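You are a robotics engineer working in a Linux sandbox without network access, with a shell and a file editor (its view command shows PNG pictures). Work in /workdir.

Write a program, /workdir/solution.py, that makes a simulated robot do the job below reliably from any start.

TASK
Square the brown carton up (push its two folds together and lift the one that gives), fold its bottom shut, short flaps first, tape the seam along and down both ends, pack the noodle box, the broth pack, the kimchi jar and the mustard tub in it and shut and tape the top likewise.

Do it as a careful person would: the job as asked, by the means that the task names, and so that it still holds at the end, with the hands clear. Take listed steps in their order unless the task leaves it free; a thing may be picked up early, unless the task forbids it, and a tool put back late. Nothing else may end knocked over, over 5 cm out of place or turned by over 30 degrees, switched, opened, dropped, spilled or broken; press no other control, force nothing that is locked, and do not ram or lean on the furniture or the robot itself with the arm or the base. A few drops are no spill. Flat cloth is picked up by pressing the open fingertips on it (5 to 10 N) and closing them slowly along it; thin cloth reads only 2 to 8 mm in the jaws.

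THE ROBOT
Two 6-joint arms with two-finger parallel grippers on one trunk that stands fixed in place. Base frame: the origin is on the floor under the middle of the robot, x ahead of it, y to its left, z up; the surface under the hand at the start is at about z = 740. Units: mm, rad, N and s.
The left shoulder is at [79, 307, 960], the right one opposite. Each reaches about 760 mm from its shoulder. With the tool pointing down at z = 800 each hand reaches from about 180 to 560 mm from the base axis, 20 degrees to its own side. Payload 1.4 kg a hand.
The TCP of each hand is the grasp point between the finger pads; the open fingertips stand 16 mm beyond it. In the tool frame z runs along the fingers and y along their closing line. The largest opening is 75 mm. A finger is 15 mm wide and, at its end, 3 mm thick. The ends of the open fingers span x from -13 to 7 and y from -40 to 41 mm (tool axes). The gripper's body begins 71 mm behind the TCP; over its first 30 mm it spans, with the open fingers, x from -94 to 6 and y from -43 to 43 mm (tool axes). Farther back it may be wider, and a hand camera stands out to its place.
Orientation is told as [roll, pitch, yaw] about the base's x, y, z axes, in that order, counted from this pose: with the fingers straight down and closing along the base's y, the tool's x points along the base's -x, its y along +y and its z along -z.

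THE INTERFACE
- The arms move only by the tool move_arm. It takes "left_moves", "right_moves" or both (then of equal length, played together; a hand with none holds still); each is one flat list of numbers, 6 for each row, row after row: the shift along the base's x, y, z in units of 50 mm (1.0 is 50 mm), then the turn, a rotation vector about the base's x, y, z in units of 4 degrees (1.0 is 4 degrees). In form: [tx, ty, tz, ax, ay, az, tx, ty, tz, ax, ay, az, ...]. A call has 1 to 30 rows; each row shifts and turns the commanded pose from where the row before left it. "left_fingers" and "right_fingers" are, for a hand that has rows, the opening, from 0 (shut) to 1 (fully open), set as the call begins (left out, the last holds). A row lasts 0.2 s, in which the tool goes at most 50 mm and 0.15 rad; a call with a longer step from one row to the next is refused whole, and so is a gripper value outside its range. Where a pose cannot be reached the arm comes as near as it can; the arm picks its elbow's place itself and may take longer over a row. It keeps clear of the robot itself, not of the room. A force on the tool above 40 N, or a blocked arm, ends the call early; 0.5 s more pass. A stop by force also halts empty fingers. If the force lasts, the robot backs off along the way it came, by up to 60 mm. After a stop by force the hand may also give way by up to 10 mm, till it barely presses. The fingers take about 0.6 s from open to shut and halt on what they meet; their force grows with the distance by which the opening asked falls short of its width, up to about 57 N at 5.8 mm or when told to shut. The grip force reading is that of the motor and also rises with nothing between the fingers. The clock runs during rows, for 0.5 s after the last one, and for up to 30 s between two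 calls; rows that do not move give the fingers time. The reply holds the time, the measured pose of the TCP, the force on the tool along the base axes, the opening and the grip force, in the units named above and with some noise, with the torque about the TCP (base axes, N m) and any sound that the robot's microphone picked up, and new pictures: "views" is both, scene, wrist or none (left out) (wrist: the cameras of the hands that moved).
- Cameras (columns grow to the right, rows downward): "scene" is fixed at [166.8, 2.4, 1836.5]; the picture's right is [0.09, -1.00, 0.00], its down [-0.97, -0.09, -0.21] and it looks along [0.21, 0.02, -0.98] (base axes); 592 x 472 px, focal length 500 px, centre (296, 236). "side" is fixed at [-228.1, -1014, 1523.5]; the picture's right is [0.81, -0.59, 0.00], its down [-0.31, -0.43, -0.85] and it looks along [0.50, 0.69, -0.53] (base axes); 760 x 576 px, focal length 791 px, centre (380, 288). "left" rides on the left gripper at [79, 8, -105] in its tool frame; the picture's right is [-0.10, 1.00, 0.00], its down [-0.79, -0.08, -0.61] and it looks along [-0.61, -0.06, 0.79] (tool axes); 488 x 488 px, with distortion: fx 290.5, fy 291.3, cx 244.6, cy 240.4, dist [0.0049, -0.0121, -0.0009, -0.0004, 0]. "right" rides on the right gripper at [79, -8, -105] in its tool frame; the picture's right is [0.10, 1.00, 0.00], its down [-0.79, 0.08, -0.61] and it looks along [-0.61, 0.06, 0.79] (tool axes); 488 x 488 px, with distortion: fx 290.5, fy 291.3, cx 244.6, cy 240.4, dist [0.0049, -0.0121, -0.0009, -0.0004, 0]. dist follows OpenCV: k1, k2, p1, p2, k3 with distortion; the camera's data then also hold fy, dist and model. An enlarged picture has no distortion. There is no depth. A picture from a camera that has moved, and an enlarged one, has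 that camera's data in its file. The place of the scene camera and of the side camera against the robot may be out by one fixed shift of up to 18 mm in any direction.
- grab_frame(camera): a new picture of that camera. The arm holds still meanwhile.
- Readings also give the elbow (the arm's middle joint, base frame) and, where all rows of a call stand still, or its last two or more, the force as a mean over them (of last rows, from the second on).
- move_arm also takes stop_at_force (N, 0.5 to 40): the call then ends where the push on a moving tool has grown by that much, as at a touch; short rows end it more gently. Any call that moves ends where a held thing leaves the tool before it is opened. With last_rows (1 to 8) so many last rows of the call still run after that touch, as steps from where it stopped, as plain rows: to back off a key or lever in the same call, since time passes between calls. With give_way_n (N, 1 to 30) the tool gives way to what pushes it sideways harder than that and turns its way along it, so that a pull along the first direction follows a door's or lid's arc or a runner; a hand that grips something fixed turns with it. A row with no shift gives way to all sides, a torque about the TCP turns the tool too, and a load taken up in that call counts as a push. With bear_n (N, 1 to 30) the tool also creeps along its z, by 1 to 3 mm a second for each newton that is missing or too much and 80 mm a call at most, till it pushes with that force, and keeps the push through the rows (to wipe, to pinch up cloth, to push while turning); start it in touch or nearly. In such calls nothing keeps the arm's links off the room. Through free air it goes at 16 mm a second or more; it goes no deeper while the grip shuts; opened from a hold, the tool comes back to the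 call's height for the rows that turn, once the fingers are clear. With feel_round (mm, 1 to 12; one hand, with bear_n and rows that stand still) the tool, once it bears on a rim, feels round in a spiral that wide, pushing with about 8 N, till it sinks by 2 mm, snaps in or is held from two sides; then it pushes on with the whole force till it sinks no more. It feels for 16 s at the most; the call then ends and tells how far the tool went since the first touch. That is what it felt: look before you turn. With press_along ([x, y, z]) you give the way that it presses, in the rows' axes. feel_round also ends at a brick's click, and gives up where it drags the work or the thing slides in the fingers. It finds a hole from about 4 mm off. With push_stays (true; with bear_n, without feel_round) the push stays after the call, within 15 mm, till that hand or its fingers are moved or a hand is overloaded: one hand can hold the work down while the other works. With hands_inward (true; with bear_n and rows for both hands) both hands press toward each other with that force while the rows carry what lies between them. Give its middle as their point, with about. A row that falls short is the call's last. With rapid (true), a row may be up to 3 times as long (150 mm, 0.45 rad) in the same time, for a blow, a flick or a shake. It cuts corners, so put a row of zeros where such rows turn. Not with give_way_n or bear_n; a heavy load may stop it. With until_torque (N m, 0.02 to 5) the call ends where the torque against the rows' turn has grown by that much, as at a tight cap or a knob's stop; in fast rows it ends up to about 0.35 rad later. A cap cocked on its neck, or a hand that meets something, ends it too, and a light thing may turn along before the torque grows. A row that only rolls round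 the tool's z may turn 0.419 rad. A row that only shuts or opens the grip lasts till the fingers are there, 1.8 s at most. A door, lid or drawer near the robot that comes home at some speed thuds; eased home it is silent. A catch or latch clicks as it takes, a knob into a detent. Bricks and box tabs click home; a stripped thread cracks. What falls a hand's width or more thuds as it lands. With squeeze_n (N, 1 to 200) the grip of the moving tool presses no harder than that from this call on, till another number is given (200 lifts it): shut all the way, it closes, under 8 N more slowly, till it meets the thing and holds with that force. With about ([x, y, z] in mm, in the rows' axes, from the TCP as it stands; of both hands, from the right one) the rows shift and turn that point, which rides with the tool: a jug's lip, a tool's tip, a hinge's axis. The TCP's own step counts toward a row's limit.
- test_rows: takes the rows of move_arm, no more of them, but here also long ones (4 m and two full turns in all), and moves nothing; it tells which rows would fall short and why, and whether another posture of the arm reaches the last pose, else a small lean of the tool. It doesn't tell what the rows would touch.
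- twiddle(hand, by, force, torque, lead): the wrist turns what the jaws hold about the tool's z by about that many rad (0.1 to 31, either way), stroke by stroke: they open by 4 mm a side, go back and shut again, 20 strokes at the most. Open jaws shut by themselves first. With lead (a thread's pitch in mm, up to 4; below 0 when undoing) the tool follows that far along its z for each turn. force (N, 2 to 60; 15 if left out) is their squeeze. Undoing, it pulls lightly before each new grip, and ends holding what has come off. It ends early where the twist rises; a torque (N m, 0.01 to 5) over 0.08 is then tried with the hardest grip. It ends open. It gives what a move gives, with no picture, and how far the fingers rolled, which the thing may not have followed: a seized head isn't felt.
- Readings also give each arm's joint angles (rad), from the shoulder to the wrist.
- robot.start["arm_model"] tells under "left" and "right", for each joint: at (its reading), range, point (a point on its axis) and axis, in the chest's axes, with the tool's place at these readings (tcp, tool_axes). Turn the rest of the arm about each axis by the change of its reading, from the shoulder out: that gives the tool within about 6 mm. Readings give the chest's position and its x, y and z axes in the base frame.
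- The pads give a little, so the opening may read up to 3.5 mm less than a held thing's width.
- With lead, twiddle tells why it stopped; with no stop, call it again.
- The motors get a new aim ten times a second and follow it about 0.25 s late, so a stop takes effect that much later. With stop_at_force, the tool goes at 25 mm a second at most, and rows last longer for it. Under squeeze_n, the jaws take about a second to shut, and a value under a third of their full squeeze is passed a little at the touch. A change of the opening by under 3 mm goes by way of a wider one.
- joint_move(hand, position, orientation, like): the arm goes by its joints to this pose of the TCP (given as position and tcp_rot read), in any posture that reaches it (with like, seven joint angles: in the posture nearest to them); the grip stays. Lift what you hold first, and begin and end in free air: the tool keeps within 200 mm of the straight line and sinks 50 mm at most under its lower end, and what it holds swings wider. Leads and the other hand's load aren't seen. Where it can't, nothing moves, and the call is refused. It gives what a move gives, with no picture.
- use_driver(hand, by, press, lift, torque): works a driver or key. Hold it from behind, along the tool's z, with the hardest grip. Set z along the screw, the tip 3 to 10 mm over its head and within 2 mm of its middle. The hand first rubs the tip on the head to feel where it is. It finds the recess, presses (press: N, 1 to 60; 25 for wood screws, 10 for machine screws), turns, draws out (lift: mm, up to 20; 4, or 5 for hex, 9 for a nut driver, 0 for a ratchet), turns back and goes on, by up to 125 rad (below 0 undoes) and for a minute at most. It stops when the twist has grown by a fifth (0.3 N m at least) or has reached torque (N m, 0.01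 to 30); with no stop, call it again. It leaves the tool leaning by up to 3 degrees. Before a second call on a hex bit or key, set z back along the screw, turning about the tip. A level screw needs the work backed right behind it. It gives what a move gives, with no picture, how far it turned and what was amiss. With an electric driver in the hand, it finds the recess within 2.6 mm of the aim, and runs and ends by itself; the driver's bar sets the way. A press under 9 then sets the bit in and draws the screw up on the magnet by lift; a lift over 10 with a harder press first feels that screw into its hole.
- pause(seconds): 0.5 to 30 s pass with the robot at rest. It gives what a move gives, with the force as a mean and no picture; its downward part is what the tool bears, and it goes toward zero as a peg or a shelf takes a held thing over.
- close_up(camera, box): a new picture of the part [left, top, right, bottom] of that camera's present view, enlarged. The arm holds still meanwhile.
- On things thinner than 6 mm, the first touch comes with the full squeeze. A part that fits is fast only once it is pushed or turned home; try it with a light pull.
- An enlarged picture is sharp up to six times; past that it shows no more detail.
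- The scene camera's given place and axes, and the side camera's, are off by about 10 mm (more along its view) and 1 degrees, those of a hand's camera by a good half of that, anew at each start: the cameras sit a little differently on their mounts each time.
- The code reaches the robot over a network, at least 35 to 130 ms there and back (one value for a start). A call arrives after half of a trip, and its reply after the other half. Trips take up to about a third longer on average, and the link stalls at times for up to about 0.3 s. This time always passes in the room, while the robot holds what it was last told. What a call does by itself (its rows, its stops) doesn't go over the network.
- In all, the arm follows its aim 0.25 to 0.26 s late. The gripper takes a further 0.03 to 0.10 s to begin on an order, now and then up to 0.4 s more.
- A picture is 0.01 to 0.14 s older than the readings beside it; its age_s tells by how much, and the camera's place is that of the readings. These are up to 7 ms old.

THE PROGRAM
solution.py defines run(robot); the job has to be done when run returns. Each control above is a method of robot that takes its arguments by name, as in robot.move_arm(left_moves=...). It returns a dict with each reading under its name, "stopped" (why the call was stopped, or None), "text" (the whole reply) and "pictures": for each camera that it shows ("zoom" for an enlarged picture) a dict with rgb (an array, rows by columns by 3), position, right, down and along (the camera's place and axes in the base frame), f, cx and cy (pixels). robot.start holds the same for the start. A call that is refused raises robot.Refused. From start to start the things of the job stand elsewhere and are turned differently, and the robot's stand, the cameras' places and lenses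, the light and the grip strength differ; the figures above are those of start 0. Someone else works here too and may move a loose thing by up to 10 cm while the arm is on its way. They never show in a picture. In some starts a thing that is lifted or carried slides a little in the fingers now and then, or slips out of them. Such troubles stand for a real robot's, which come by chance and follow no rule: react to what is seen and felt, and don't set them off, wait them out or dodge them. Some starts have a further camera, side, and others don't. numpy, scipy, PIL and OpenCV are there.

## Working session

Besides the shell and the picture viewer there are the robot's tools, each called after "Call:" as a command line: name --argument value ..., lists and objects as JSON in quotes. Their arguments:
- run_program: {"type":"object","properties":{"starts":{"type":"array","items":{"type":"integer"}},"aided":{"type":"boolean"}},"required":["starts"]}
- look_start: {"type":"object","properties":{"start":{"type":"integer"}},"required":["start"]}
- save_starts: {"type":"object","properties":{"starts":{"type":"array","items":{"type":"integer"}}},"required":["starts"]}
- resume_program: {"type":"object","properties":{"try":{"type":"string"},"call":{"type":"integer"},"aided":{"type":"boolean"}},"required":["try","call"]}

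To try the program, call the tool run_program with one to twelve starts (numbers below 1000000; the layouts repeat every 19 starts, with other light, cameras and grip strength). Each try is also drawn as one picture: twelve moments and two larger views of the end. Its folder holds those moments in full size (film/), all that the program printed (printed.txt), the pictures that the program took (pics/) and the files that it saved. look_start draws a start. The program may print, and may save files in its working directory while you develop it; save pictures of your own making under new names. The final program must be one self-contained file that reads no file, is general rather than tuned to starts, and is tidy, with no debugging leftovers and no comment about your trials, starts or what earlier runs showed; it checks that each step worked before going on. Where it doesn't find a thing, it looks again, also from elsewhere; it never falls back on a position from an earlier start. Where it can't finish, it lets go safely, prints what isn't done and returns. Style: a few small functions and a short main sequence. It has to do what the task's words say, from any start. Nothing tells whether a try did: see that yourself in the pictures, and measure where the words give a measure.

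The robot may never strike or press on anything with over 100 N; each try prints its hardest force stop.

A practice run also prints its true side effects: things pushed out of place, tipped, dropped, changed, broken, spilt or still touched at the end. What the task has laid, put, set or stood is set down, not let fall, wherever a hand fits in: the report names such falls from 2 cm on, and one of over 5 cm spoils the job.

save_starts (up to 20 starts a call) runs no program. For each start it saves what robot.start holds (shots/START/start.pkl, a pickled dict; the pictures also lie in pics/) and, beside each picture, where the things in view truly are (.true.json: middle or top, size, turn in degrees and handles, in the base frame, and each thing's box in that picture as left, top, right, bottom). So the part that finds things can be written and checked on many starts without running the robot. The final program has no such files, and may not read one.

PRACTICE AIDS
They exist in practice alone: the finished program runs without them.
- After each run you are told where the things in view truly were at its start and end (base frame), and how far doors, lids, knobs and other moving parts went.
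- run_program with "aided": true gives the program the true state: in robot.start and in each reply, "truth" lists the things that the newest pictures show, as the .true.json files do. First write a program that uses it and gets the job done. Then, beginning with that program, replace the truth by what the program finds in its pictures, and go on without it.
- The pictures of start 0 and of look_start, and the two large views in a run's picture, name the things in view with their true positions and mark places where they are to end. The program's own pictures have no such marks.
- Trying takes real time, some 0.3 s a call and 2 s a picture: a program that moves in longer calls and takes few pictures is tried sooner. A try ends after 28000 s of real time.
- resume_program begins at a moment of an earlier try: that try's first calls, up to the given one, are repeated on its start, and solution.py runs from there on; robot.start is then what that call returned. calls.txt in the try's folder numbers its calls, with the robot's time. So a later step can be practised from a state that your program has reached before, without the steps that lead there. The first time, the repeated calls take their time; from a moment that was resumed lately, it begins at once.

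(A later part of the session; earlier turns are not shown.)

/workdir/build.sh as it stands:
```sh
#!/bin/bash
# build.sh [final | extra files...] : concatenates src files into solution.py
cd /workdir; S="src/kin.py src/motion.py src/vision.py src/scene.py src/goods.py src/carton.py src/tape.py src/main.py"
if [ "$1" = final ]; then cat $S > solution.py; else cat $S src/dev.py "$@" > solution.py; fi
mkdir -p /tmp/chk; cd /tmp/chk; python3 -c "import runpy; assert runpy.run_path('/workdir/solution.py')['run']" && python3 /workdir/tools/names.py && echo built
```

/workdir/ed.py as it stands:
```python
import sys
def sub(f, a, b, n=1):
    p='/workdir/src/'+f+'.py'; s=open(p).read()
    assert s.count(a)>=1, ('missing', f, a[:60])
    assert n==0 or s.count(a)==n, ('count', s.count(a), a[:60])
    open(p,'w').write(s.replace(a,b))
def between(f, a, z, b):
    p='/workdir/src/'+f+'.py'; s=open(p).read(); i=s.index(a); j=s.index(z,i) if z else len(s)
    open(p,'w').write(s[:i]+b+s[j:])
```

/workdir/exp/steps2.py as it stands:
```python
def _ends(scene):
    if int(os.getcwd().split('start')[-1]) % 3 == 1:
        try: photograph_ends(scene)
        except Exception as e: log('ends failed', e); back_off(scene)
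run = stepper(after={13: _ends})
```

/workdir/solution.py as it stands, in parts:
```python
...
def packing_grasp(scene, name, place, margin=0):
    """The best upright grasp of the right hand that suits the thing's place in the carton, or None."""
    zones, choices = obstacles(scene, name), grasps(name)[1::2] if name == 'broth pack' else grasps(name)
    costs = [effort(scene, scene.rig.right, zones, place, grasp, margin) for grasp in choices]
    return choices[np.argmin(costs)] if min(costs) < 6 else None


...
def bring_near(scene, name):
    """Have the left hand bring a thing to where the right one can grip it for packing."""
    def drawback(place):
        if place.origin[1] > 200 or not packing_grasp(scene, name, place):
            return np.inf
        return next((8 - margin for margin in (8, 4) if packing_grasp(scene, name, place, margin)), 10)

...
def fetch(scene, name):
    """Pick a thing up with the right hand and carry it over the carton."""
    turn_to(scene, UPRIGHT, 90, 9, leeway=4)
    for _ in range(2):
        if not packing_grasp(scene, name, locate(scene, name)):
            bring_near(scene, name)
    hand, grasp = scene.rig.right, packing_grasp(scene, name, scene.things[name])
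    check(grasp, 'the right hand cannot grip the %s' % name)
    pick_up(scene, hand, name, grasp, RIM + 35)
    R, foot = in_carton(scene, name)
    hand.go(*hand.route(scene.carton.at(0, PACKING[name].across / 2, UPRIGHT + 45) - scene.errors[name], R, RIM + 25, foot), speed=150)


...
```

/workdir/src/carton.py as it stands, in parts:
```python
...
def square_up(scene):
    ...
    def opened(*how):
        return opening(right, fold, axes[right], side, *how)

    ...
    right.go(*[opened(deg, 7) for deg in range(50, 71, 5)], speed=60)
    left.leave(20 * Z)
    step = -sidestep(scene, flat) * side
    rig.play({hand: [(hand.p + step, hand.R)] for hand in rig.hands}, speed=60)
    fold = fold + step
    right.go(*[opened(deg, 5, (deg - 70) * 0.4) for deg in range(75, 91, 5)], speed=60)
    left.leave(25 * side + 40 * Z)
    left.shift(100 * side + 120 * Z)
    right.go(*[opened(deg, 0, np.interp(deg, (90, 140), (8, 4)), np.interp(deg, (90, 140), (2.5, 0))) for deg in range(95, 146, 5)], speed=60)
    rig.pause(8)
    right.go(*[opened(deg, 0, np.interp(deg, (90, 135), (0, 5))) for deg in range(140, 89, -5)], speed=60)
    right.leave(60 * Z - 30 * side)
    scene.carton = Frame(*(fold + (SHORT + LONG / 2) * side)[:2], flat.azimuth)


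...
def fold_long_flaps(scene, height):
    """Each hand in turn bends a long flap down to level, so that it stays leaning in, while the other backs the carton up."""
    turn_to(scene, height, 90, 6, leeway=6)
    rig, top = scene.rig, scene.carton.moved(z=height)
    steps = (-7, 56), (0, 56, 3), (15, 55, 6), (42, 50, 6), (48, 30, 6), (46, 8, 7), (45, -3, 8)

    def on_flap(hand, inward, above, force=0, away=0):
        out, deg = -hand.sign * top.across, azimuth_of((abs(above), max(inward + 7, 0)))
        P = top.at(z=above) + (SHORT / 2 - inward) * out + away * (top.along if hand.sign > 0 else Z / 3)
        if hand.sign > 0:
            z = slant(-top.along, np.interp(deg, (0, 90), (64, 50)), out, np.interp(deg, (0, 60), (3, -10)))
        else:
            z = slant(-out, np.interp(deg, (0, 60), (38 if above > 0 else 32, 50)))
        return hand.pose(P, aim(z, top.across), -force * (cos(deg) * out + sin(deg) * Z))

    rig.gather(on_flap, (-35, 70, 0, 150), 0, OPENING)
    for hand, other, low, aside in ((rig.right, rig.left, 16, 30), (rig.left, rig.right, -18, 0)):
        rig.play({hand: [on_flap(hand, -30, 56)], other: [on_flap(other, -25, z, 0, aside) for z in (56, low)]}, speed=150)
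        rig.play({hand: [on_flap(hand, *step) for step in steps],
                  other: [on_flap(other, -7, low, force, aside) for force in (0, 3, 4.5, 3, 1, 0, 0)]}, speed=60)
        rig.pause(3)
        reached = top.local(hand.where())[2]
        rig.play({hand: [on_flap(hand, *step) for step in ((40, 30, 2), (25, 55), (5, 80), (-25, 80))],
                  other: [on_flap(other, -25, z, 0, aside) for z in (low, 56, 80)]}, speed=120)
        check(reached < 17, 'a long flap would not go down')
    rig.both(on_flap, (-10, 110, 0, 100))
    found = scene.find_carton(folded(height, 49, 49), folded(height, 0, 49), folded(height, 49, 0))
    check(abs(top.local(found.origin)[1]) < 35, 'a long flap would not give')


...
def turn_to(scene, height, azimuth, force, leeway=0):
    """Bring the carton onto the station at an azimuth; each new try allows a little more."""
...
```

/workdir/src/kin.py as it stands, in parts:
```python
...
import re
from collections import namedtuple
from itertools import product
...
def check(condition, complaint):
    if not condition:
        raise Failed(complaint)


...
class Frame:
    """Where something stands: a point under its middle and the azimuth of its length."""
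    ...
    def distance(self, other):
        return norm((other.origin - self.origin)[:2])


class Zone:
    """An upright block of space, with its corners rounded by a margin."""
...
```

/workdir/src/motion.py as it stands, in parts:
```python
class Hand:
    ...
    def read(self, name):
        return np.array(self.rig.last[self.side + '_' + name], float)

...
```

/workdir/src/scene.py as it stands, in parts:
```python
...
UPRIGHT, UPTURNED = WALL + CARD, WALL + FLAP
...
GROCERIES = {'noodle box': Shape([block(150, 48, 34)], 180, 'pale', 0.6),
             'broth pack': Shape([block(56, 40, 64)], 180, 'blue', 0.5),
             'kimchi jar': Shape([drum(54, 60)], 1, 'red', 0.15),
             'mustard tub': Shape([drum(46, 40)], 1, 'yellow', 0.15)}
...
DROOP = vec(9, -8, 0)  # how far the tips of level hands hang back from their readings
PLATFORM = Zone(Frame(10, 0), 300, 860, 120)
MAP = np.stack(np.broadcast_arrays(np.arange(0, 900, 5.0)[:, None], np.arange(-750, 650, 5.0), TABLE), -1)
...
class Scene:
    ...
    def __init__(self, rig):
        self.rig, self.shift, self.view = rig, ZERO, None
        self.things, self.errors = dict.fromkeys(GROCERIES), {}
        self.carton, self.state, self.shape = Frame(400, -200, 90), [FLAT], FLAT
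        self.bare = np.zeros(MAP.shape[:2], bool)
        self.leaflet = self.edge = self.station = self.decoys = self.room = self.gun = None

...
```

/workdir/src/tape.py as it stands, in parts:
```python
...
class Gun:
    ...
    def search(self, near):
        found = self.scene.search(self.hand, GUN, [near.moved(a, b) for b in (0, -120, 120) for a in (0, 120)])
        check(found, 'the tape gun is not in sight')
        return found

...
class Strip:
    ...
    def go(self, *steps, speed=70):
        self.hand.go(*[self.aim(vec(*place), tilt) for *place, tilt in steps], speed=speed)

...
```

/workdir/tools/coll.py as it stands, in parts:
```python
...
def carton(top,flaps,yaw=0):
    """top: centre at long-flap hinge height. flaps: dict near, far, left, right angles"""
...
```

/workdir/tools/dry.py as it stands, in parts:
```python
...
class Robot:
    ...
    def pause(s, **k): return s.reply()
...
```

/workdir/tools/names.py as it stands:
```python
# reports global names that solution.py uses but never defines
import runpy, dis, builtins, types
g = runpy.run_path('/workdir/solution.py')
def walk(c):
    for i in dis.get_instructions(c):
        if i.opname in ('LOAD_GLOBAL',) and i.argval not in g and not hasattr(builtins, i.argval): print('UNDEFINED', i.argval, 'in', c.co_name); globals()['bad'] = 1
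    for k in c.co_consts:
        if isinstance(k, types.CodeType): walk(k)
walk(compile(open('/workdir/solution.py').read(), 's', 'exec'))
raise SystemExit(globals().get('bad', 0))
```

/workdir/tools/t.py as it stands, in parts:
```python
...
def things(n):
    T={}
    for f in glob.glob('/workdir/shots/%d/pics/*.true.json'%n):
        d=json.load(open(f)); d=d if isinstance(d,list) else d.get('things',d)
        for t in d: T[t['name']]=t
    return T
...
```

```bash
cd /workdir; cp -r src old/src_077; tail -22 runs/077_start58/log.txt | cut -c1-200; echo; grep -v "wrist" runs/077_start56/log.txt | tail -62 | cut -c1-190
```

```text
728#354 find_carton  -> F(405,-170,740|94) h190 misfit 1.4 rW=88
734#356   wrist broth pa F(226,149,739|-6) true ([236.0, 126.0, 772.0], -3.0, 0)
736#358   wrist broth pa F(222,149,738|-6) true ([236.0, 126.0, 772.0], -3.0, 0)
738#360 pick_up r broth pack (0.00,[ 0  0 45],R) 965.50 FAILED Failed a pose was out of reach
738#360 pack broth pack FAILED Failed a pose was out of reach
751#366 back_off  -> None 
751#367 find_carton  -> F(405,-170,740|94) h190 misfit 1.4 rW=88
757#369   wrist broth pa F(226,151,738|-6) true ([236.0, 126.0, 772.0], -3.0, 0)
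759#371   wrist broth pa F(225,149,739|-6) true ([236.0, 126.0, 772.0], -3.0, 0)
761#373 pick_up r broth pack (0.00,[ 0  0 45],R) 965.50 FAILED Failed a pose was out of reach
761#373 pack broth pack FAILED Failed a pose was out of reach
773#379 back_off  -> None 
773#380 find_carton  -> F(405,-170,740|94) h190 misfit 1.4 rW=88
Traceback (most recent call last):
  File "solution.py", line 1843, in run
    driver(scene, *[globals().get(getattr(s, '__name__', ''), s) for s in step])
    ~~~~~~^^^^^^^^^^^^^^^^^^^^^^^^^^^^^^^^^^^^^^^^^^^^^^^^^^^^^^^^^^^^^^^^^^^^^^
  File "solution.py", line 1639, in persist
    raise Failed('it failed %d times' % TRIES)
<run_path>.Failed: it failed 6 times

real time 1021

866#402 find_carton  -> F(407,-161,740|89) h190 misfit 2.7 rW=90 rB=90 bT=8
879#409 pick_up r broth pack (0.00,[ 0  0 45],R) 965.50 -> None w57.1 mount[2 5 6]
896#415 let_go r 45.26 813.57 -> None [ 378 -150  790]
902#418 find_carton  -> F(406,-161,740|90) h190 misfit 2.6 rW=90 rB=90 bT=7
902#418 find_packed broth pack -> None 
902#418 stow broth pack -> None [-10 -10   0]
902#418 find_packed broth pack -> None 
902#418 pack broth pack -> None 
903#419 ======== SAVED step 9
903#419 plan_move kimchi jar -> ((0.00,[ 0  0 41],R),F(332,144,740|-0)) 
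903#419 plan_move kimchi jar -> ((0.00,[ 0  0 41],R),F(332,144,740|-0)) 
918#426 pick_up l kimchi jar (0.00,[ 0  0 41],R) 875 -> None w52.7 mount[-2  5 -2]
927#430 let_go l 40 -> None [331 144 786]
932#434 find_carton  -> F(406,-161,740|90) h190 misfit 2.5 rW=90 rB=90 bT=7
949#442 pick_up r kimchi jar (0.00,[ 0  0 41],R) 965.50 -> None w52.6 mount[4 2 6]
971#450 let_go r 44.37 853.92 -> None [ 428 -154  821]
978#453 find_carton  -> F(414,-160,740|90) h190 misfit 1.8 rW=90 rB=90 bT=7
978#453 find_packed kimchi jar -> [ 427 -158  782] 
978#453 stow kimchi jar -> None [-1 -7  0]
978#453 find_packed kimchi jar -> [ 427 -158  782] 
978#453 pack kimchi jar -> None 
979#454 ======== SAVED step 10
979#454 plan_move mustard tub -> ((0.00,[ 0  0 21],R),F(380,120,740|-0)) 
979#454 plan_move mustard tub -> ((0.00,[ 0  0 21],R),F(380,120,740|-0)) 
999#462 pick_up l mustard tub (0.00,[ 0  0 21],R) 875 -> None w44.6 mount[-6  3 16]
1008#466 let_go l 40 -> None [378 120 760]
1017#470 find_carton  -> F(414,-160,740|90) h190 misfit 1.8 rW=90 rB=90 bT=7
1034#478 pick_up r mustard tub (0.00,[ 0  0 21],R) 965.50 -> None w44.3 mount[3 2 8]
1054#485 let_go r 55.29 857.51 -> None [ 385 -149  834]
1059#488 find_carton  -> F(414,-160,740|90) h190 misfit 1.8 rW=90 rB=90 bT=7
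1059#488 find_packed mustard tub -> None 
1059#488 stow mustard tub -> None [-10 -10   0]
1059#488 find_packed mustard tub -> None 
1059#488 pack mustard tub -> None 
1060#489 ======== SAVED step 11
1069#491 fold_short_flaps 115.50 FAILED Failed stopped in row 13 (right hand): the force on the tool passed its limit at 49 N (the readings are from after the stop); the commanded pose is no
1085#501 back_off  -> None 
1085#502 find_carton  -> F(412,-147,740|91) h190 misfit 2.3 rW=90 rB=90 bT=7
1094#504 fold_short_flaps 115.50 FAILED Failed stopped in row 13 (right hand): the force on the tool passed its limit at 57 N (the readings are from after the stop); the commanded pose is no
1110#514 back_off  -> None 
1110#515 find_carton  -> F(409,-137,740|91) h190 misfit 2.3 rW=90 bT=7
1120#517 fold_short_flaps 115.50 FAILED Failed stopped in row 13 (right hand): the force on the tool passed its limit at 56 N (the readings are from after the stop); the commanded pose is no
1135#527 back_off  -> None 
1135#528 find_carton  -> F(406,-126,740|92) h190 misfit 2.4 rW=90 bT=7
1144#530 fold_short_flaps 115.50 FAILED Failed stopped in row 13 (right hand): the force on the tool passed its limit at 52 N (the readings are from after the stop); the commanded pose is no
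1160#540 back_off  -> None 
1160#541 find_carton  -> F(402,-114,740|93) h190 misfit 2.4 rW=90 bT=7
1169#543 fold_short_flaps 115.50 FAILED Failed stopped in row 13 (right hand): the force on the tool passed its limit at 48 N (the readings are from after the stop); the commanded pose is no
1184#553 back_off  -> None 
1184#554 find_carton  -> F(398,-106,740|93) h190 misfit 2.4 rW=90 bT=7
1193#556 fold_short_flaps 115.50 FAILED Failed stopped in row 13 (right hand): the force on the tool passed its limit at 47 N (the readings are from after the stop); the commanded pose is no
1209#566 back_off  -> None 
1209#567 find_carton  -> F(398,-88,740|94) h190 misfit 2.5 rW=90 bT=7
Traceback (most recent call last):
  File "solution.py", line 1843, in run
    driver(scene, *[globals().get(getattr(s, '__name__', ''), s) for s in step])
    ~~~~~~^^^^^^^^^^^^^^^^^^^^^^^^^^^^^^^^^^^^^^^^^^^^^^^^^^^^^^^^^^^^^^^^^^^^^^
  File "solution.py", line 1639, in persist
    raise Failed('it failed %d times' % TRIES)
<run_path>.Failed: it failed 6 times

real time 1506
```

```bash
cd /workdir; cat mt.sh; W=260 ./mt.sh 58 752 762; grep -n "plan_move\|FAILED" runs/077_start58/log.txt | head -12 | cut -c1-150; echo; grep  "FAILED\|fold_long\|swivel\|back_off" runs/077_start56/log.txt | head -16 | cut -c1-150; W=230 ./mt.sh 56 1060 1072
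```

```text
#!/bin/bash
# mt.sh start t0 t1 : moves between two sim times, compact
cd /workdir; d=$(ls -d runs/*_start$1 | tail -1); [ -n "$RUN" ] && d=runs/${RUN}_start$1
awk -F'#' -v a=$2 -v b=$3 '$1>=a && $1<=b' $d/moves.txt | sed -E 's/w22//; s/ +/ /g; s/\[ /[/g; s/; the commanded.*one//; s/r tip\[[^]]*\] (F.*ROLLER)/\1/' | if [ -z "$ANG" ]; then sed -E 's/ [lrfb][WBT]=[0-9-]*//g'; else cat; fi | cut -c1-${W:-130}
757#368 pick_up r tip[225 126 856] F[1 2 -0] w75 BOX[486 -167 797 93]
759#370 pick_up r tip[230 150 817] F[0 1 0] w75 
760#372 pick_up r tip[226 148 814] F[0 3 -0] w75 
761#373 pick_up r tip[226 150 794] F[1 2 -2] w75 right hand out of reach, approached as far as the arm can: row 1 (row 1: the arm would meet the robot's body; short by 11.0 mm and 0.0 rad) 
7: 27#14 plan_move mustard tub -> ((0.00,[ 0  0 21],R),F(476,180,740|0)) 
8: 27#14 plan_move mustard tub -> ((0.00,[ 0  0 21],R),F(476,180,740|0)) 
14: 58#29 plan_move kimchi jar -> ((0.00,[ 0  0 41],R),F(452,264,740|0)) 
15: 58#29 plan_move kimchi jar -> ((0.00,[ 0  0 41],R),F(452,264,740|0)) 
21: 95#44 plan_move broth pack -> ((0.00,[ 0  0 45],R),F(236,120,740|-2)) 
22: 95#44 plan_move broth pack -> ((0.00,[ 0  0 45],R),F(236,120,740|-2)) 
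87:563#269 plan_move noodle box -> ((0.00,[ 0  0 15],R),F(380,120,740|-13)) 
88:563#269 plan_move noodle box -> ((0.00,[ 0  0 15],R),F(380,120,740|-13)) 
106:647#308 pick_up r broth pack (0.00,[ 0  0 45],R) 965.50 FAILED Failed a pose was out of reach
107:647#308 pack broth pack FAILED Failed a pose was out of reach
112:670#321 pick_up r broth pack (0.00,[ 0  0 45],R) 965.50 FAILED Failed a pose was out of reach
113:670#321 pack broth pack FAILED Failed a pose was out of reach

156#71 square_up  FAILED Failed stopped in row 21 (right hand): the force on the tool passed its limit at 42 N (the readings are from after the stop);
171#81 back_off  -> None 
248#108 fold_long_flaps 187.00 FAILED Failed a long flap would not go down
263#118 back_off  -> None 
278#125 swivel 187.00 F(400,-170,740|88) 6 -> None 
304#134 fold_long_flaps 187.00 FAILED Failed stopped in row 4 (right hand): the force on the tool passed its limit at 43 N (the readings are from afte
320#144 back_off  -> None 
356#157 fold_long_flaps 187.00 -> None 
374#164 swivel 187.00 F(400,-170,740|145) 6 -> None 
396#172 swivel 187.00 F(400,-170,740|141) 6 -> None 
569#274 swivel 187.00 F(400,-170,740|89) 6 -> None 
588#282 swivel 187.00 F(400,-170,740|93) 6 -> None 
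812#378 swivel 115.50 F(400,-170,740|92) 9 -> None 
840#390 let_go r 52.26 813.59 FAILED Failed the broth pack would not go down to its place
840#390 stow broth pack FAILED Failed the broth pack would not go down to its place
840#390 pack broth pack FAILED Failed the broth pack would not go down to its place
1066#490 fold_short_flaps l tip[416 11 948] F[-2 -1 -1] w49 | r tip[410 -335 949] F[-0 0 -1] w49 BOX[412 -169 797 89]
1069#491 fold_short_flaps l tip[403 -41 889] F[-0 0 0] w49 | r tip[412 -280 897] F[-0 -2 3] w49 stopped in row 13 (right hand): the force on the tool passed its limit at 49 N (the readings are from after the stop); the command BOX
1072#493 relax l tip[405 -41 889] F[-0 2 1] w49 
```

```bash
cd /workdir; W=200 ANG=1 ./mt.sh 56 128 157; echo; W=200 ANG=1 ./mt.sh 56 228 306 | grep -v "park\|back_off\|relax\|leave\|grip"; echo;  W=200 ./mt.sh 56 826 842; grep -A0 "find_packed\|find_carton" runs/077_start56/log.txt | sed -n '14,40p' | cut -c1-150 | awk -F'#' '$1>560 && $1<870'
```

```text
129#57 advance r tip[363 -282 793] F[1 -0 -1] w0 
131#58 pry r tip[379 -364 798] F[-2 1 -0] w0 
132#59 settle r tip[377 -364 756] F[0 -0 0] w0 
133#60 settle r tip[378 -363 755] F[-0 -1 0] w0 
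135#61 shift r tip[381 -351 754] F[-1 -0 -0] w0 stopped in row 8 (right hand): TOUCH; the com 
138#62 advance r tip[376 -338 759] F[-1 -21 2] w0 
140#63 advance r tip[376 -326 807] F[-1 -19 4] w0 
142#64 advance r tip[380 -297 857] F[-1 -5 0] w0 
145#65 square_up r tip[382 -243 893] F[1 -4 1] w0 
146#66 shift l tip[395 46 749] F[0 2 -3] w4 
148#67 g l tip[394 -36 749] F[-1 3 -1] w4 | r tip[375 -327 894] F[-1 -1 1] w0 
149#68 square_up r tip[378 -282 900] F[-0 -4 13] w0 
150#69 shift l tip[397 -23 796] F[0 -1 -0] w4 
152#70 shift l tip[401 80 915] F[1 1 -1] w4 
156#71 square_up r tip[395 -150 864] F[-1 -3 12] w0 stopped in row 21 (right hand): the force on the tool passed its limit at 42 N (the readings are from after the stop); the command 

229#101 look l tip[179 536 1004] F[0 1 0] w49 | r tip[178 -534 1007] F[0 1 0] w49 BOX[322 -161 871 95] rW=87 rB=105
236#104 fold_long_flaps l tip[486 11 998] F[-1 -0 0] w0 | r tip[282 -159 1048] F[-0 0 0] w75 BOX[398 -157 871 95] rW=87 lW=87 lB=105 rB=105
238#105 g r tip[289 -158 985] F[0 -0 1] w75 | l tip[489 -111 944] F[0 0 0] w0 BOX[397 -158 871 96] rW=87 lW=87 lB=104 rB=104
242#106 g r tip[378 -138 944] F[1 -0 14] w75 | l tip[478 -110 942] F[1 1 0] w0 BOX[394 -156 871 98] rW=87 lW=87 lB=102 rB=102 fB=91 bB=3
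248#108 g r tip[294 -158 1008] F[0 1 -1] w75 | l tip[489 -111 1006] F[0 -1 0] w0 BOX[394 -156 871 98] rW=87 lW=87 lB=100 rB=101 fB=52
253#112 shift l tip[487 -71 1027] F[2 -0 0] w30 
257#116 shift r tip[267 -159 1043] F[0 1 -1] w75 
268#120 swivel l tip[359 14 1017] F[0 -1 1] w0 | r tip[428 -305 1022] F[-0 1 -1] w0 BOX[394 -156 871 98] rW=87 lW=87 lB=100 rB=101 fB=52
270#121 squeeze l tip[365 -9 902] F[-0 -0 0] w0 | r tip[424 -284 909] F[-0 -1 1] w0 
272#122 squeeze l tip[370 -33 903] F[-0 6 1] w0 | r tip[417 -259 906] F[1 -8 0] w0 BOX[392 -146 871 98] rW=88 lW=88 lB=95 rB=98 fB=52
275#123 squeeze l tip[404 -53 903] F[-1 8 0] w0 | r tip[396 -285 905] F[-2 -7 -0] w0 BOX[398 -168 872 84] rW=89 lW=89 lB=95 rB=98 fB=52
277#124 squeeze l tip[404 -24 900] F[1 -1 0] w0 | r tip[397 -314 905] F[-0 0 -0] w0 BOX[399 -168 871 84] rW=89 lW=89 lB=95 rB=98 fB=52
278#125 swivel l tip[405 -6 1017] F[-1 -1 -1] w0 | r tip[395 -331 1017] F[-2 2 -1] w0 
283#126 look l tip[180 537 1010] F[1 2 1] w0 | r tip[179 -538 1009] F[0 -0 0] w0 
289#128 fold_long_flaps l tip[521 -24 995] F[0 1 1] w0 | r tip[287 -145 1043] F[0 0 0] w75 
291#129 g r tip[295 -147 981] F[-1 -1 1] w75 | l tip[499 -142 941] F[3 -2 0] w0 BOX[398 -168 871 84] rW=89 lW=89 lB=95 rB=98 fB=52
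295#130 g r tip[382 -149 939] F[-5 -2 20] w74 | l tip[484 -142 941] F[-1 -1 1] w0 BOX[392 -168 871 89] rW=88 lW=88 lB=97 rB=98 fB=91 fT=-6 bT=8
301#132 g r tip[299 -147 1004] F[1 -0 0] w75 | l tip[501 -145 1004] F[0 -0 1] w0 BOX[364 -170 871 92] rW=88 lW=88 lB=95 rB=98 fB=53
302#133 g l tip[502 -173 981] F[-2 2 0] w0 | r tip[330 -140 930] F[-8 -6 30] w74 BOX[398 -162 868 93] rW=87 lW=87 lB=95 rB=98 lT=3 fT=-20 bT=20
304#134 g l tip[493 -172 982] F[1 1 1] w0 | r tip[349 -137 941] F[-6 1 17] w74 stopped in row 4 (right hand): the force on the tool passed its limit at 43 N (the readings are from after the stop); the

827#386 pick_up r tip[193 66 786] F[-0 -0 1] w75 
829#387 grip r tip[193 65 785] F[0 -1 1] w57 
835#388 fetch r tip[402 -151 943] F[1 1 -0] w57 BOX[403 -170 797 89]
838#389 stow r tip[373 -149 817] F[-1 -1 17] w57 
840#390 grip r tip[372 -149 819] F[-2 0 6] w56 
573#276 find_carton  -> F(393,-161,740|84) h190 misfit 1.5 rW=90 rB=104 fB=91 bB=91 fT=-7
593#284 find_carton  -> F(404,-159,740|91) h190 misfit 1.3 rW=90 rB=103 fB=91 bB=91 fT=-8
614#292 find_carton (,,,) (,,,) -> F(373,-173,740|98) h157 misfit 1.1 4.7 rW=90 rB=102 fT=-8 bT=8
639#303 find_carton (,,,) (,,,) -> F(402,-163,740|90) h190 misfit 2.9 6.2 rW=90 rB=101 bT=8
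669#319 find_carton  -> F(402,-163,740|90) h190 misfit 2.9 rW=90 rB=101 bT=8
709#335 find_carton  -> F(415,-163,740|94) h190 misfit 2.7 rW=90 rB=98 bT=8
709#335 find_packed noodle box -> [ 423 -167  748] 
709#335 find_packed noodle box -> [ 423 -167  748] 
737#347 find_carton  -> F(436,-166,740|96) h190 misfit 3.8 rW=90 bT=8
737#347 find_packed noodle box -> [ 445 -163  748] 
```

```bash
cd /workdir; ls runs/077_start56/ | grep box | tr '\n' ' '; cat tools/boxcrop.py | head -20
```

```text
s05_box.jpg s06_box.jpg s07_box.jpg s08_box.jpg s09_box.jpg s10_box.jpg s11_box.jpg s12_box.jpg s13_box.jpg s14_box.jpg s15_box.jpg s22_box.jpg s23_box.jpg s24_box.jpg s25_box.jpg s26_box.jpg s29_box.jpg s32_box.jpg s33_box.jpg s34_box.jpg s35_box.jpg s36_box.jpg s39_box.jpg s42_box.jpg s45_box.jpg s48_box.jpg s51_box.jpg s54_box.jpg s55_box.jpg s56_box.jpg s57_box.jpg s58_box.jpg s59_box.jpg s60_box.jpg import cv2, numpy as np, glob, sys
# boxcrop.py RUN START s43 s46 ... : crops round the largest magenta outline
ims=[]
for n in sys.argv[3:]:
    st,n=n.split(':') if ':' in n else (sys.argv[2],n)
    im=cv2.imread(glob.glob('runs/%s_start%s/%s*.jpg'%(sys.argv[1],st,n))[0])
    m=((im[...,0]>170)&(im[...,2]>170)&(im[...,1]<110)).astype(np.uint8)
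    k,l,s,c=cv2.connectedComponentsWithStats(cv2.dilate(m,np.ones((7,7))))
    i=1+np.argmax(s[1:,2]*s[1:,3]); x,y=int(s[i,0]+s[i,2]/2),int(s[i,1]+s[i,3]/2)
    im=cv2.copyMakeBorder(im,130,130,130,130,0)
    ims.append(cv2.resize(im[y:y+260,x:x+260],None,fx=1.6,fy=1.6,interpolation=cv2.INTER_CUBIC))
while len(ims)%3: ims.append(ims[0]*0)
cv2.imwrite('view/a.png',np.vstack([np.hstack(ims[i:i+3]) for i in range(0,len(ims),3)]))
```

```bash
cd /workdir; grep -v "wrist" runs/077_start56/log.txt | awk -F'#' '$1>=110 && $1<=870' | grep -v "plan_move\|bear\|SAVED\|seize\|gauge\|stick" | cut -c1-165; python3 tools/boxcrop.py 077 56 s29 s32 s33 s36 s39 s42
```

```text
142#64 pry r [398  37 739] [ 379 -362  753] R [0 1 0] -> [ 381 -351  754] 
156#71 square_up  FAILED Failed stopped in row 21 (right hand): the force on the tool passed its limit at 42 N (the readings are from after the stop); the commanded 
171#81 back_off  -> None 
171#82 find_carton () (,,,) -> F(393,-138,740|82) h157 misfit 16.2 2.3 rW=91
193#92 stand_up 187.00 -> None 
198#94 find_carton (,,,) (,,,) -> F(386,-158,740|91) h262 misfit 1.7 11.6 rW=84
229#102 find_carton (,,) -> F(392,-148,740|96) h262 misfit 1.2 rW=87 rB=105
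229#102 fold_short_flaps 187.00 -> None 
248#108 fold_long_flaps 187.00 FAILED Failed a long flap would not go down
263#118 back_off  -> None 
263#119 find_carton  -> F(394,-147,740|101) h262 misfit 2.9 rW=87 rB=101 fB=52
278#125 swivel 187.00 F(400,-170,740|88) 6 -> None 
283#127 find_carton  -> F(398,-160,740|84) h262 misfit 3.0 rW=89 rB=98 fB=52
304#134 fold_long_flaps 187.00 FAILED Failed stopped in row 4 (right hand): the force on the tool passed its limit at 43 N (the readings are from after the stop); th
320#144 back_off  -> None 
320#145 find_carton  -> F(396,-151,740|91) h262 misfit 3.4 rW=87 rB=98 fB=53 fT=-5
356#157 find_carton (,,) (,,) (,,) -> F(410,-141,740|95) h236 misfit 1.7 1.6 3.4 rW=87 rB=98 fB=53 fT=-7
356#157 fold_long_flaps 187.00 -> None 
374#164 swivel 187.00 F(400,-170,740|145) 6 -> None 
380#166 find_carton  -> F(398,-155,740|148) h236 misfit 2.2 lB=95 rB=98 fB=53 fT=-7
396#172 swivel 187.00 F(400,-170,740|141) 6 -> None 
402#174 find_carton  -> F(391,-166,740|141) h236 misfit 2.3 rW=90 lB=95 rB=98 fB=53 fT=-7
419#187 lay F(304,-561,740|40) -> None F(304,-561,748|40) w59.8
434#196 take  -> None F(301,-575,748|40) w21.8
454#201 hold_both_flaps l F(391,-166,927|141) -> [ -0  -0 -22] 
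469#214 line_up  -> None F(392,-165,927|137) roller[19  7  7] at[ 51 130 -20]
516#251 down_last_end  -> None F(392,-165,927|137) roller[ 3 -3  1] at[149   0 -47]
547#265 put_down  -> None F(301,-575,748|40) w59.8
550#267 find_carton (,,,) -> F(388,-169,740|142) h190 misfit 1.8 rW=90 lB=105 rB=106 fB=91 bB=91 fT=-7
550#267 is_shut  -> True 
550#267 tape 187.00 6 -> None 
552#268 is_shut  -> True 
569#274 swivel 187.00 F(400,-170,740|89) 6 -> None 
573#276 find_carton  -> F(393,-161,740|84) h190 misfit 1.5 rW=90 rB=104 fB=91 bB=91 fT=-7
588#282 swivel 187.00 F(400,-170,740|93) 6 -> None 
593#284 find_carton  -> F(404,-159,740|91) h190 misfit 1.3 rW=90 rB=103 fB=91 bB=91 fT=-8
610#290 lay_down  -> None 
614#292 find_carton (,,,) (,,,) -> F(373,-173,740|98) h157 misfit 1.1 4.7 rW=90 rB=102 fT=-8 bT=8
634#301 stand_up 115.50 -> None 
639#303 find_carton (,,,) (,,,) -> F(402,-163,740|90) h190 misfit 2.9 6.2 rW=90 rB=101 bT=8
639#303 is_shut  -> False 
654#311 pick_up l noodle box (0.00,[ 0  0 15],R) 875 -> None w47.9 mount[-2  4  1]
663#315 let_go l 40 -> None [310 120 753]
669#319 find_carton  -> F(402,-163,740|90) h190 misfit 2.9 rW=90 rB=101 bT=8
683#326 pick_up r noodle box (0.00,[ 0  0 15],R) 965.50 -> None w48.5 mount[3 5 6]
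701#332 let_go r 55.92 794.08 -> None [ 433 -157  775]
709#335 find_carton  -> F(415,-163,740|94) h190 misfit 2.7 rW=90 rB=98 bT=8
709#335 find_packed noodle box -> [ 423 -167  748] 
709#335 stow noodle box -> None [-10  -5   0]
709#335 find_packed noodle box -> [ 423 -167  748] 
720#339 take_again noodle box [ 423 -167  748] -> None 
730#344 let_go r 56.73 794.08 -> None [ 455 -152  775]
737#347 find_carton  -> F(436,-166,740|96) h190 misfit 3.8 rW=90 bT=8
737#347 find_packed noodle box -> [ 445 -163  748] 
737#347 stow noodle box -> None [-11  -8   0]
737#347 find_packed noodle box -> [ 445 -163  748] 
750#351 take_again noodle box [ 445 -163  748] -> None 
759#356 let_go r 57.53 794.08 -> None [ 473 -153  778]
766#359 find_carton  -> F(457,-165,740|96) h190 misfit 3.5 rW=90 bT=8
766#359 find_packed noodle box -> [ 467 -164  748] 
766#359 stow noodle box -> None [ -7 -10   0]
766#359 find_packed noodle box -> [ 467 -164  748] 
778#363 take_again noodle box [ 467 -164  748] -> None 
788#368 let_go r 58.33 794.08 -> None [ 491 -151  777]
795#371 find_carton  -> F(471,-158,740|88) h190 misfit 3.4 rW=90 bT=8
795#371 find_packed noodle box -> [ 482 -160  748] 
795#371 stow noodle box -> None [-10 -10   0]
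795#371 pack noodle box -> None 
812#378 swivel 115.50 F(400,-170,740|92) 9 -> None 
816#380 find_carton  -> F(407,-161,740|89) h190 misfit 2.7 rW=90 rB=90 bT=8
829#387 pick_up r broth pack (0.00,[ 0  0 45],R) 965.50 -> None w57.2 mount[2 5 6]
840#390 let_go r 52.26 813.59 FAILED Failed the broth pack would not go down to its place
840#390 stow broth pack FAILED Failed the broth pack would not go down to its place
840#390 pack broth pack FAILED Failed the broth pack would not go down to its place
856#396 let_go r 40 -> None [196  64 788]
866#401 back_off  -> None 
866#402 find_carton  -> F(407,-161,740|89) h190 misfit 2.7 rW=90 rB=90 bT=8
```

View /workdir/view/a.png

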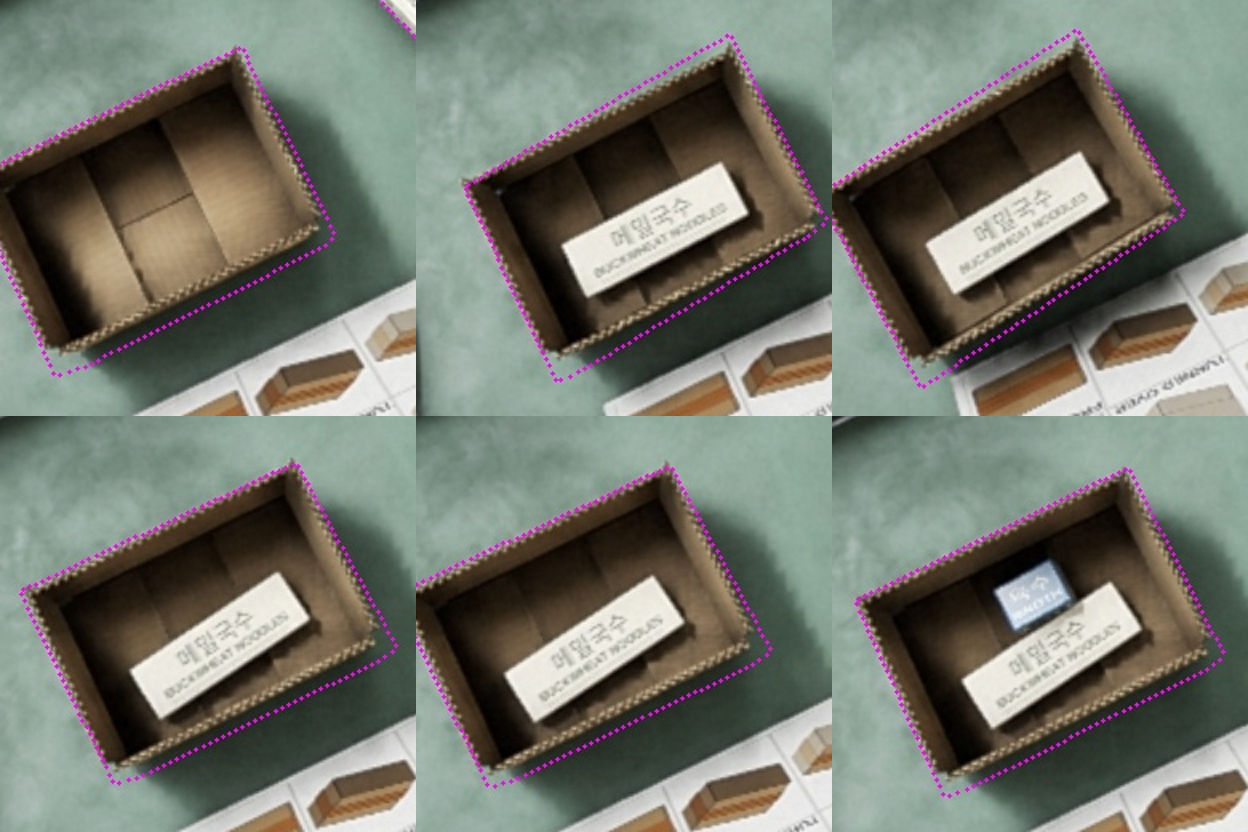

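```bash
cd /workdir; for s in 53 54 55 56 58 59 60 61 62 65 69 70; do echo -n "$s: "; python3 - $s <<'E'
import re,sys
L=open('/workdir/runs/077_start%s/moves.txt'%sys.argv[1]).read().split('\n')
for i,l in enumerate(L):
    if ' fold_long_flaps l' in l and 'w75' in l and i+5<len(L) and ' g r tip' in L[i+1]:
        out=[]
        for k in (2,5):
            m=re.search(r'g (\w) tip\[ *(\S+) +(\S+) +(\S+)\] F\[(.*?)\]',L[i+k])
            if not m: continue
            z=float(m[4]); h=927 if z>900 else 855.5
            out.append('%s z%+.0f F%s %s'%(m[1],z-h,m[5].split()[-1],' '.join(re.findall(r'[fb][TB]=\S+',L[i+k])).replace('fB=90 bB=90','').replace('=','')))
        print(' | '.join(out),end=' || ')
print()
E
done; grep -h "fold_long_flaps 1\|^.*find_carton (,,) (,,) (,,)" runs/077_start*/log.txt | grep -o "[fb][TB]=[0-9]*" | sort | uniq -c | tr '\n' ' '
```

```text
53: r z+11 F14  | l z-4 F10 fB51 || r z+8 F15 fT5 | l z-4 F11 bT51 || 
54: r z+11 F13  | l z+0 F12 fB51 bB91 fT4 || r z+10 F11  | l z-2 F11 bT51 || 
55: r z+8 F10 bB4 | l z-1 F11 fB51 || r z+6 F12 fT5 | l z-2 F11 bT51 || 
56: r z+17 F14 fB91 bB3 || r z+12 F20 fB91 fT-6 bT8 | l z+55 F1 bB10 fT-13 bT19 || r z+12 F18 fB91 fT-12 bT17 | l z-7 F9 bB84 fT-20 bT20 || 
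58: r z+15 F14  | l z+6 F16 fB52 bB91 || 
59: r z+1 F10 bB3 | l z-4 F11 fB51 || r z-0 F8  | l z-6 F10 bT51 || 
60: r z+10 F14 fB91 | l z+5 F14 fB51 bB91 fT6 || r z+8 F12  | l z+4 F13 bT51 || 
61: r z+5 F12  | l z-1 F11 fB51 fT4 || r z+2 F12 fT4 | l z-2 F10 bT51 || 
62: r z+10 F13  | l z-7 F9 fB51 || r z+6 F12 fT16 | l z-8 F7 bT51 || 
65: r z+6 F14 bB-4 | l z+2 F12 fB51 || r z+4 F12 fT-4 | l z-2 F12 bT51 || 
69: r z+8 F14 fB91 | l z+8 F16 fB51 bB91 fT5 || 
70: r z+2 F10  | l z+0 F11 fB51 fT4 || 
      1 bB=51       9 bT=51       9 fB=51       1 fB=52       1 fB=53       1 fT= 
```

```bash
cd /workdir; grep -h " square_up r tip" runs/077_start*/moves.txt | awk '{print}' | grep -v "F\[ *-\?[0-9] *-\?[0-9] *-\?[0-9]\]" | cut -c1-110 | head -30; grep -h "stow\|take_again" runs/077_start*/log.txt | cut -c1-70 | awk '{print $2,$3}' | sort | uniq -c; grep -c "take_again" runs/077_start*/log.txt
```

```text
187#88 square_up r tip[406 -95 849] F[ -4 -10  29] w0  BOX[412 -40 796  85] rW=135 lW=135
222#87 square_up r tip[ 396 -148  848] F[ -5 -10  30] w0  BOX[402 -92 796  89] rW=135 lW=135
167#76 square_up r tip[ 396 -134  850] F[-4 -8 28] w0  BOX[ 403 -129  742   88] lW=135
149#68 square_up r tip[ 378 -282  900] F[-0 -4 13] w0  
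156#71 square_up r tip[ 395 -150  864] F[-1 -3 12] w0 stopped in row 21 (right hand): the force on the tool pa
189#87 square_up r tip[ 392 -106  853] F[ -5 -10  31] w0  BOX[ 407 -105  742   85] lW=135
239#98 square_up r tip[ 413 -150  846] F[-4 -7 24] w0  BOX[418 -91 796  87] rW=135 lW=135
156#70 square_up r tip[ 403 -143  849] F[-6 -9 32] w0  BOX[ 414 -138  742   87] lW=135
149#70 square_up r tip[ 414 -144  849] F[-4 -6 27] w0  BOX[410 -84 796  91] rW=135 lW=135
140#67 square_up r tip[ 391 -232  895] F[ 1 -2 10] w0  BOX[ 397 -118  824   86] rW=92 lW=92
147#70 square_up r tip[ 409 -101  848] F[-4 -8 27] w0  BOX[414 -45 796  87] rW=135 lW=135
237#115 square_up r tip[412 -11 852] F[-4 -6 23] w0  BOX[416  48 796  90] rW=135 lW=135
190#87 square_up r tip[ 426 -122  848] F[-2 -8 26] w0  BOX[438 -65 796  86] rW=135 lW=135
120#55 square_up r tip[ 417 -127  848] F[-4 -6 24] w0  BOX[422 -67 796  87] rW=135 lW=135
     13 stow broth
     14 stow kimchi
     11 stow mustard
     15 stow noodle
      1 take_again broth
      3 take_again kimchi
      3 take_again noodle
runs/077_start53/log.txt:0
runs/077_start54/log.txt:0
runs/077_start55/log.txt:0
runs/077_start56/log.txt:3
runs/077_start58/log.txt:0
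runs/077_start59/log.txt:1
runs/077_start60/log.txt:0
runs/077_start61/log.txt:0
runs/077_start62/log.txt:2
runs/077_start65/log.txt:0
runs/077_start69/log.txt:0
runs/077_start70/log.txt:1
```

```bash
cd /workdir; python3 - <<'E'
exec(open('/workdir/ed.py').read())
sub('carton',"check(reached < 17,","check(reached < 27,")
sub('carton',"""    right.go(*[opened(deg, 0, np.interp(deg, (90, 140), (8, 4)), np.interp(deg, (90, 140), (2.5, 0))) for deg in range(95, 146, 5)], speed=60)
    rig.pause(8)
""","""    right.go(*[opened(deg, 0, 8 - (deg - 90) / 12.5, (140 - deg) / 20) for deg in range(95, 136, 5)], speed=60)
    for deg in (140, 145):
        if right.read('force')[2] < 17:
            right.go(opened(deg, 0, 4), speed=60)
    rig.pause(8)
""")
sub('scene',"PLATFORM = Zone(Frame(10, 0), 300, 860, 120)","PLATFORM = Zone(Frame(10, 0), 300, 860, 128, margin=14)")
sub('scene',"self.things, self.errors = dict.fromkeys(GROCERIES), {}","self.things, self.errors, self.fetches = dict.fromkeys(GROCERIES), {}, Counter()")
sub('kin',"from collections import namedtuple","from collections import Counter, namedtuple")
sub('goods',"""        if place.origin[1] > 200 or not packing_grasp(scene, name, place):""","""        if place.origin[1] > 200 or place.distance(scene.things[name]) < 20 or not packing_grasp(scene, name, place):""")
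sub('goods',"""    \"\"\"Pick a thing up with the right hand and carry it over the carton.\"\"\"
    turn_to(scene, UPRIGHT, 90, 9, leeway=4)
""","""    \"\"\"Pick a thing up with the right hand and carry it over the carton; after two failures, from another place.\"\"\"
    turn_to(scene, UPRIGHT, 90, 9, leeway=4)
    scene.fetches[name] += 1
    if scene.fetches[name] % 3 == 0:
        bring_near(scene, name)
""")
E
./build.sh exp/steps2.py; cat tools/ends.py | head -30; python3 tools/ends.py 077 | cut -c1-200
```

```text
built
import re, sys, glob
for f in sorted(glob.glob('/workdir/runs/%s_start*/moves.txt' % sys.argv[1])):
    out = []; last = None
    for l in open(f):
        m = re.search(r'#(\d+) (\w+) .*ROLLER\[\s*(-?\d+)\s+(-?\d+)\s+(-?\d+)\]', l)
        if not m: continue
        a, b, z = map(int, m.groups()[2:]); kind = m[2]
        if kind in ('roll', 'bear') and abs(b) < 20 and z < 2 and abs(a) > 100:
            side = 'F' if a < 0 else 'L'
            if last != (side, int(m[1]) - 1): out.append('\n   %s#%s a%d:' % (side, m[1], a))
            last = (side, int(m[1])); h = re.search(r'heard: ([a-z, ]+)', l)
            out.append('%s%d%s' % ('b' if kind == 'bear' else '', z, '(' + ''.join(w.strip()[0] for w in h[1].split(',')) + ')' if h else ''))
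    print(f.split('/')[3], ' '.join(out))
077_start53 
   F#176 a-140: b-49 -49(r) -47 -39(r) -27 -17(r) -8 
   L#205 a127: b-13 -13(r) -12 -23(r) -36 -48(r) -48 -48(s) 
   F#430 a-140: b-49 -48(r) -47 -38(r) -28 -18(r) -9 
   L#459 a135: b-16(r) -14 -14 -24(r) -36 -48(r) -48 -47(s)
077_start54 
   F#174 a-127: b-51 -48(r) -47 -39(r) -29 -18(r) -9 
   L#203 a131: b-14 -13 -14(r) -24 -36 -48(r) -48 -47 -45(s) 
   F#415 a-130: b-50 -46(r) -46 -37(r) -29 -19(r) -9 
   L#444 a139: b-18(r) -14 -13 -24(r) -36 -48(r) -48 -47 -44(s)
077_start55 
   F#173 a-117: b-50 b-47 -47(r) -46 -37 -28(r) -17(r) -8 
   L#203 a128: b-13 -11 -11(r) -24(r) -36 -48(r) -48 -48 -47(s) 
   F#439 a-119: b-49 b-47 -46(r) -46 -38(r) -29 -18(r) -9 
   L#469 a131: b-15 -13 -13(r) -23(r) -35 -47(r) -48 -48 -46(s)
077_start56 
   F#216 a-132: b-51 -49(r) -46 -38(r) -27 -17(r) -8 
   L#245 a149: b-24(r) -17(r) -14 -23 -35(r) -47 -47 -48(r) -47(s)
077_start58 
   F#175 a-119: b-48 b-47 -49 -49 -38(r) -28 -18(r) -9 
   L#217 a139: b-18(r) -11 -10 -24(r) -36 -47(r) -48 -48 -46 -46(s)
077_start59 
   F#187 a-116: b-54 b-53 -53 -52 -40(r) -28 -18 -9(r) 
   L#217 a116: b-9 b-10 -10 -12(r) -25 -36(r) -48 -48 -48 -48(s) 
   F#463 a-120: b-53 b-51 -51(r) -49 -39 -29(r) -19 -10(r) 
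   L#493 a119: b-8 b-12 -11 -10(r) -24(r) -35(r) -49 -49 -48 -48(s)
077_start60 
   F#159 a-138: b-47 -46(r) -46 -38(r) -29 -17(r) -9 
   L#188 a129: b-13 -12 -12(r) -23(r) -35 -48(r) -48 -48 -46(s) 
   F#428 a-142: b-46 -46(r) -46 -38(r) -28 -18(r) -9 
   L#457 a137: b-16(r) -14 -13 -22(r) -36 -48(r) -47 -47(s)
077_start61 
   F#185 a-128: b-50 -48(r) -47 -38 -29(r) -19 -9(r) 
   L#214 a123: b-10 -10(r) -10 -25(r) -36 -47(r) -49 -48 -46(s) 
   F#474 a-124: b-50 b-47 -48(rsr) -47 -37 -28(r) -18 -9(r) 
   L#504 a131: b-13 -11 -10(r) -23 -36 -48(r) -48 -47 -46(s)
077_start62 
   F#165 a-126: b-51 -50(r) -47 -38(r) -28 -18(r) -8 
   L#194 a127: b-12(r) -11 -12 -23(r) -36 -47(r) -48 -47 -46(s) 
   F#469 a-128: b-50 -48(r) -46 -38(r) -28 -20(r) -9 
   L#498 a132: b-15(r) -14 -12 -23(r) -37 -48(r) -49 -47 -45(s)
077_start65 
   F#203 a-136: b-50 -50(r) -48 -38(r) -28 -18(r) -9 
   L#232 a118: b-9 b-10 -10(r) -11 -24(r) -36(r) -49 -48 -48 -48(s) 
   F#483 a-138: b-50(r) -48 -46 -38(r) -28 -19 -10(r) 
   L#512 a124: b-12 -11 -11(r) -22(r) -35 -49(r) -49 -48(s)
077_start69 
   F#175 a-133: b-53(r) -50 -48 -39 -29(r) -18(r) -9 
   L#204 a123: b-11 -12(r) -12 -24(r) -36 -48(r) -48 -47 -46(s) 
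   F#456 a-133: b-51 -50(r) -46 -38(r) -29 -18(r) -9 
   L#485 a131: b-14(r) -12 -11 -23(r) -36 -48(r) -48 -49 -48(s)
077_start70 
   F#152 a-125: b-49 b-49 -47(r) -47 -40 -29(r) -18 -9(r) 
   L#182 a116: b-8 b-11 -12(r) -11 -24(r) -36(r) -48 -48 -49 -48(s) 
   F#448 a-125: b-50 b-49 -49(r) -47 -37(r) -28 -19 -9(r) 
   L#478 a121: b-10 b-12 -13(r) -12 -23(r) -36(r) -49 -49 -49(s)
```

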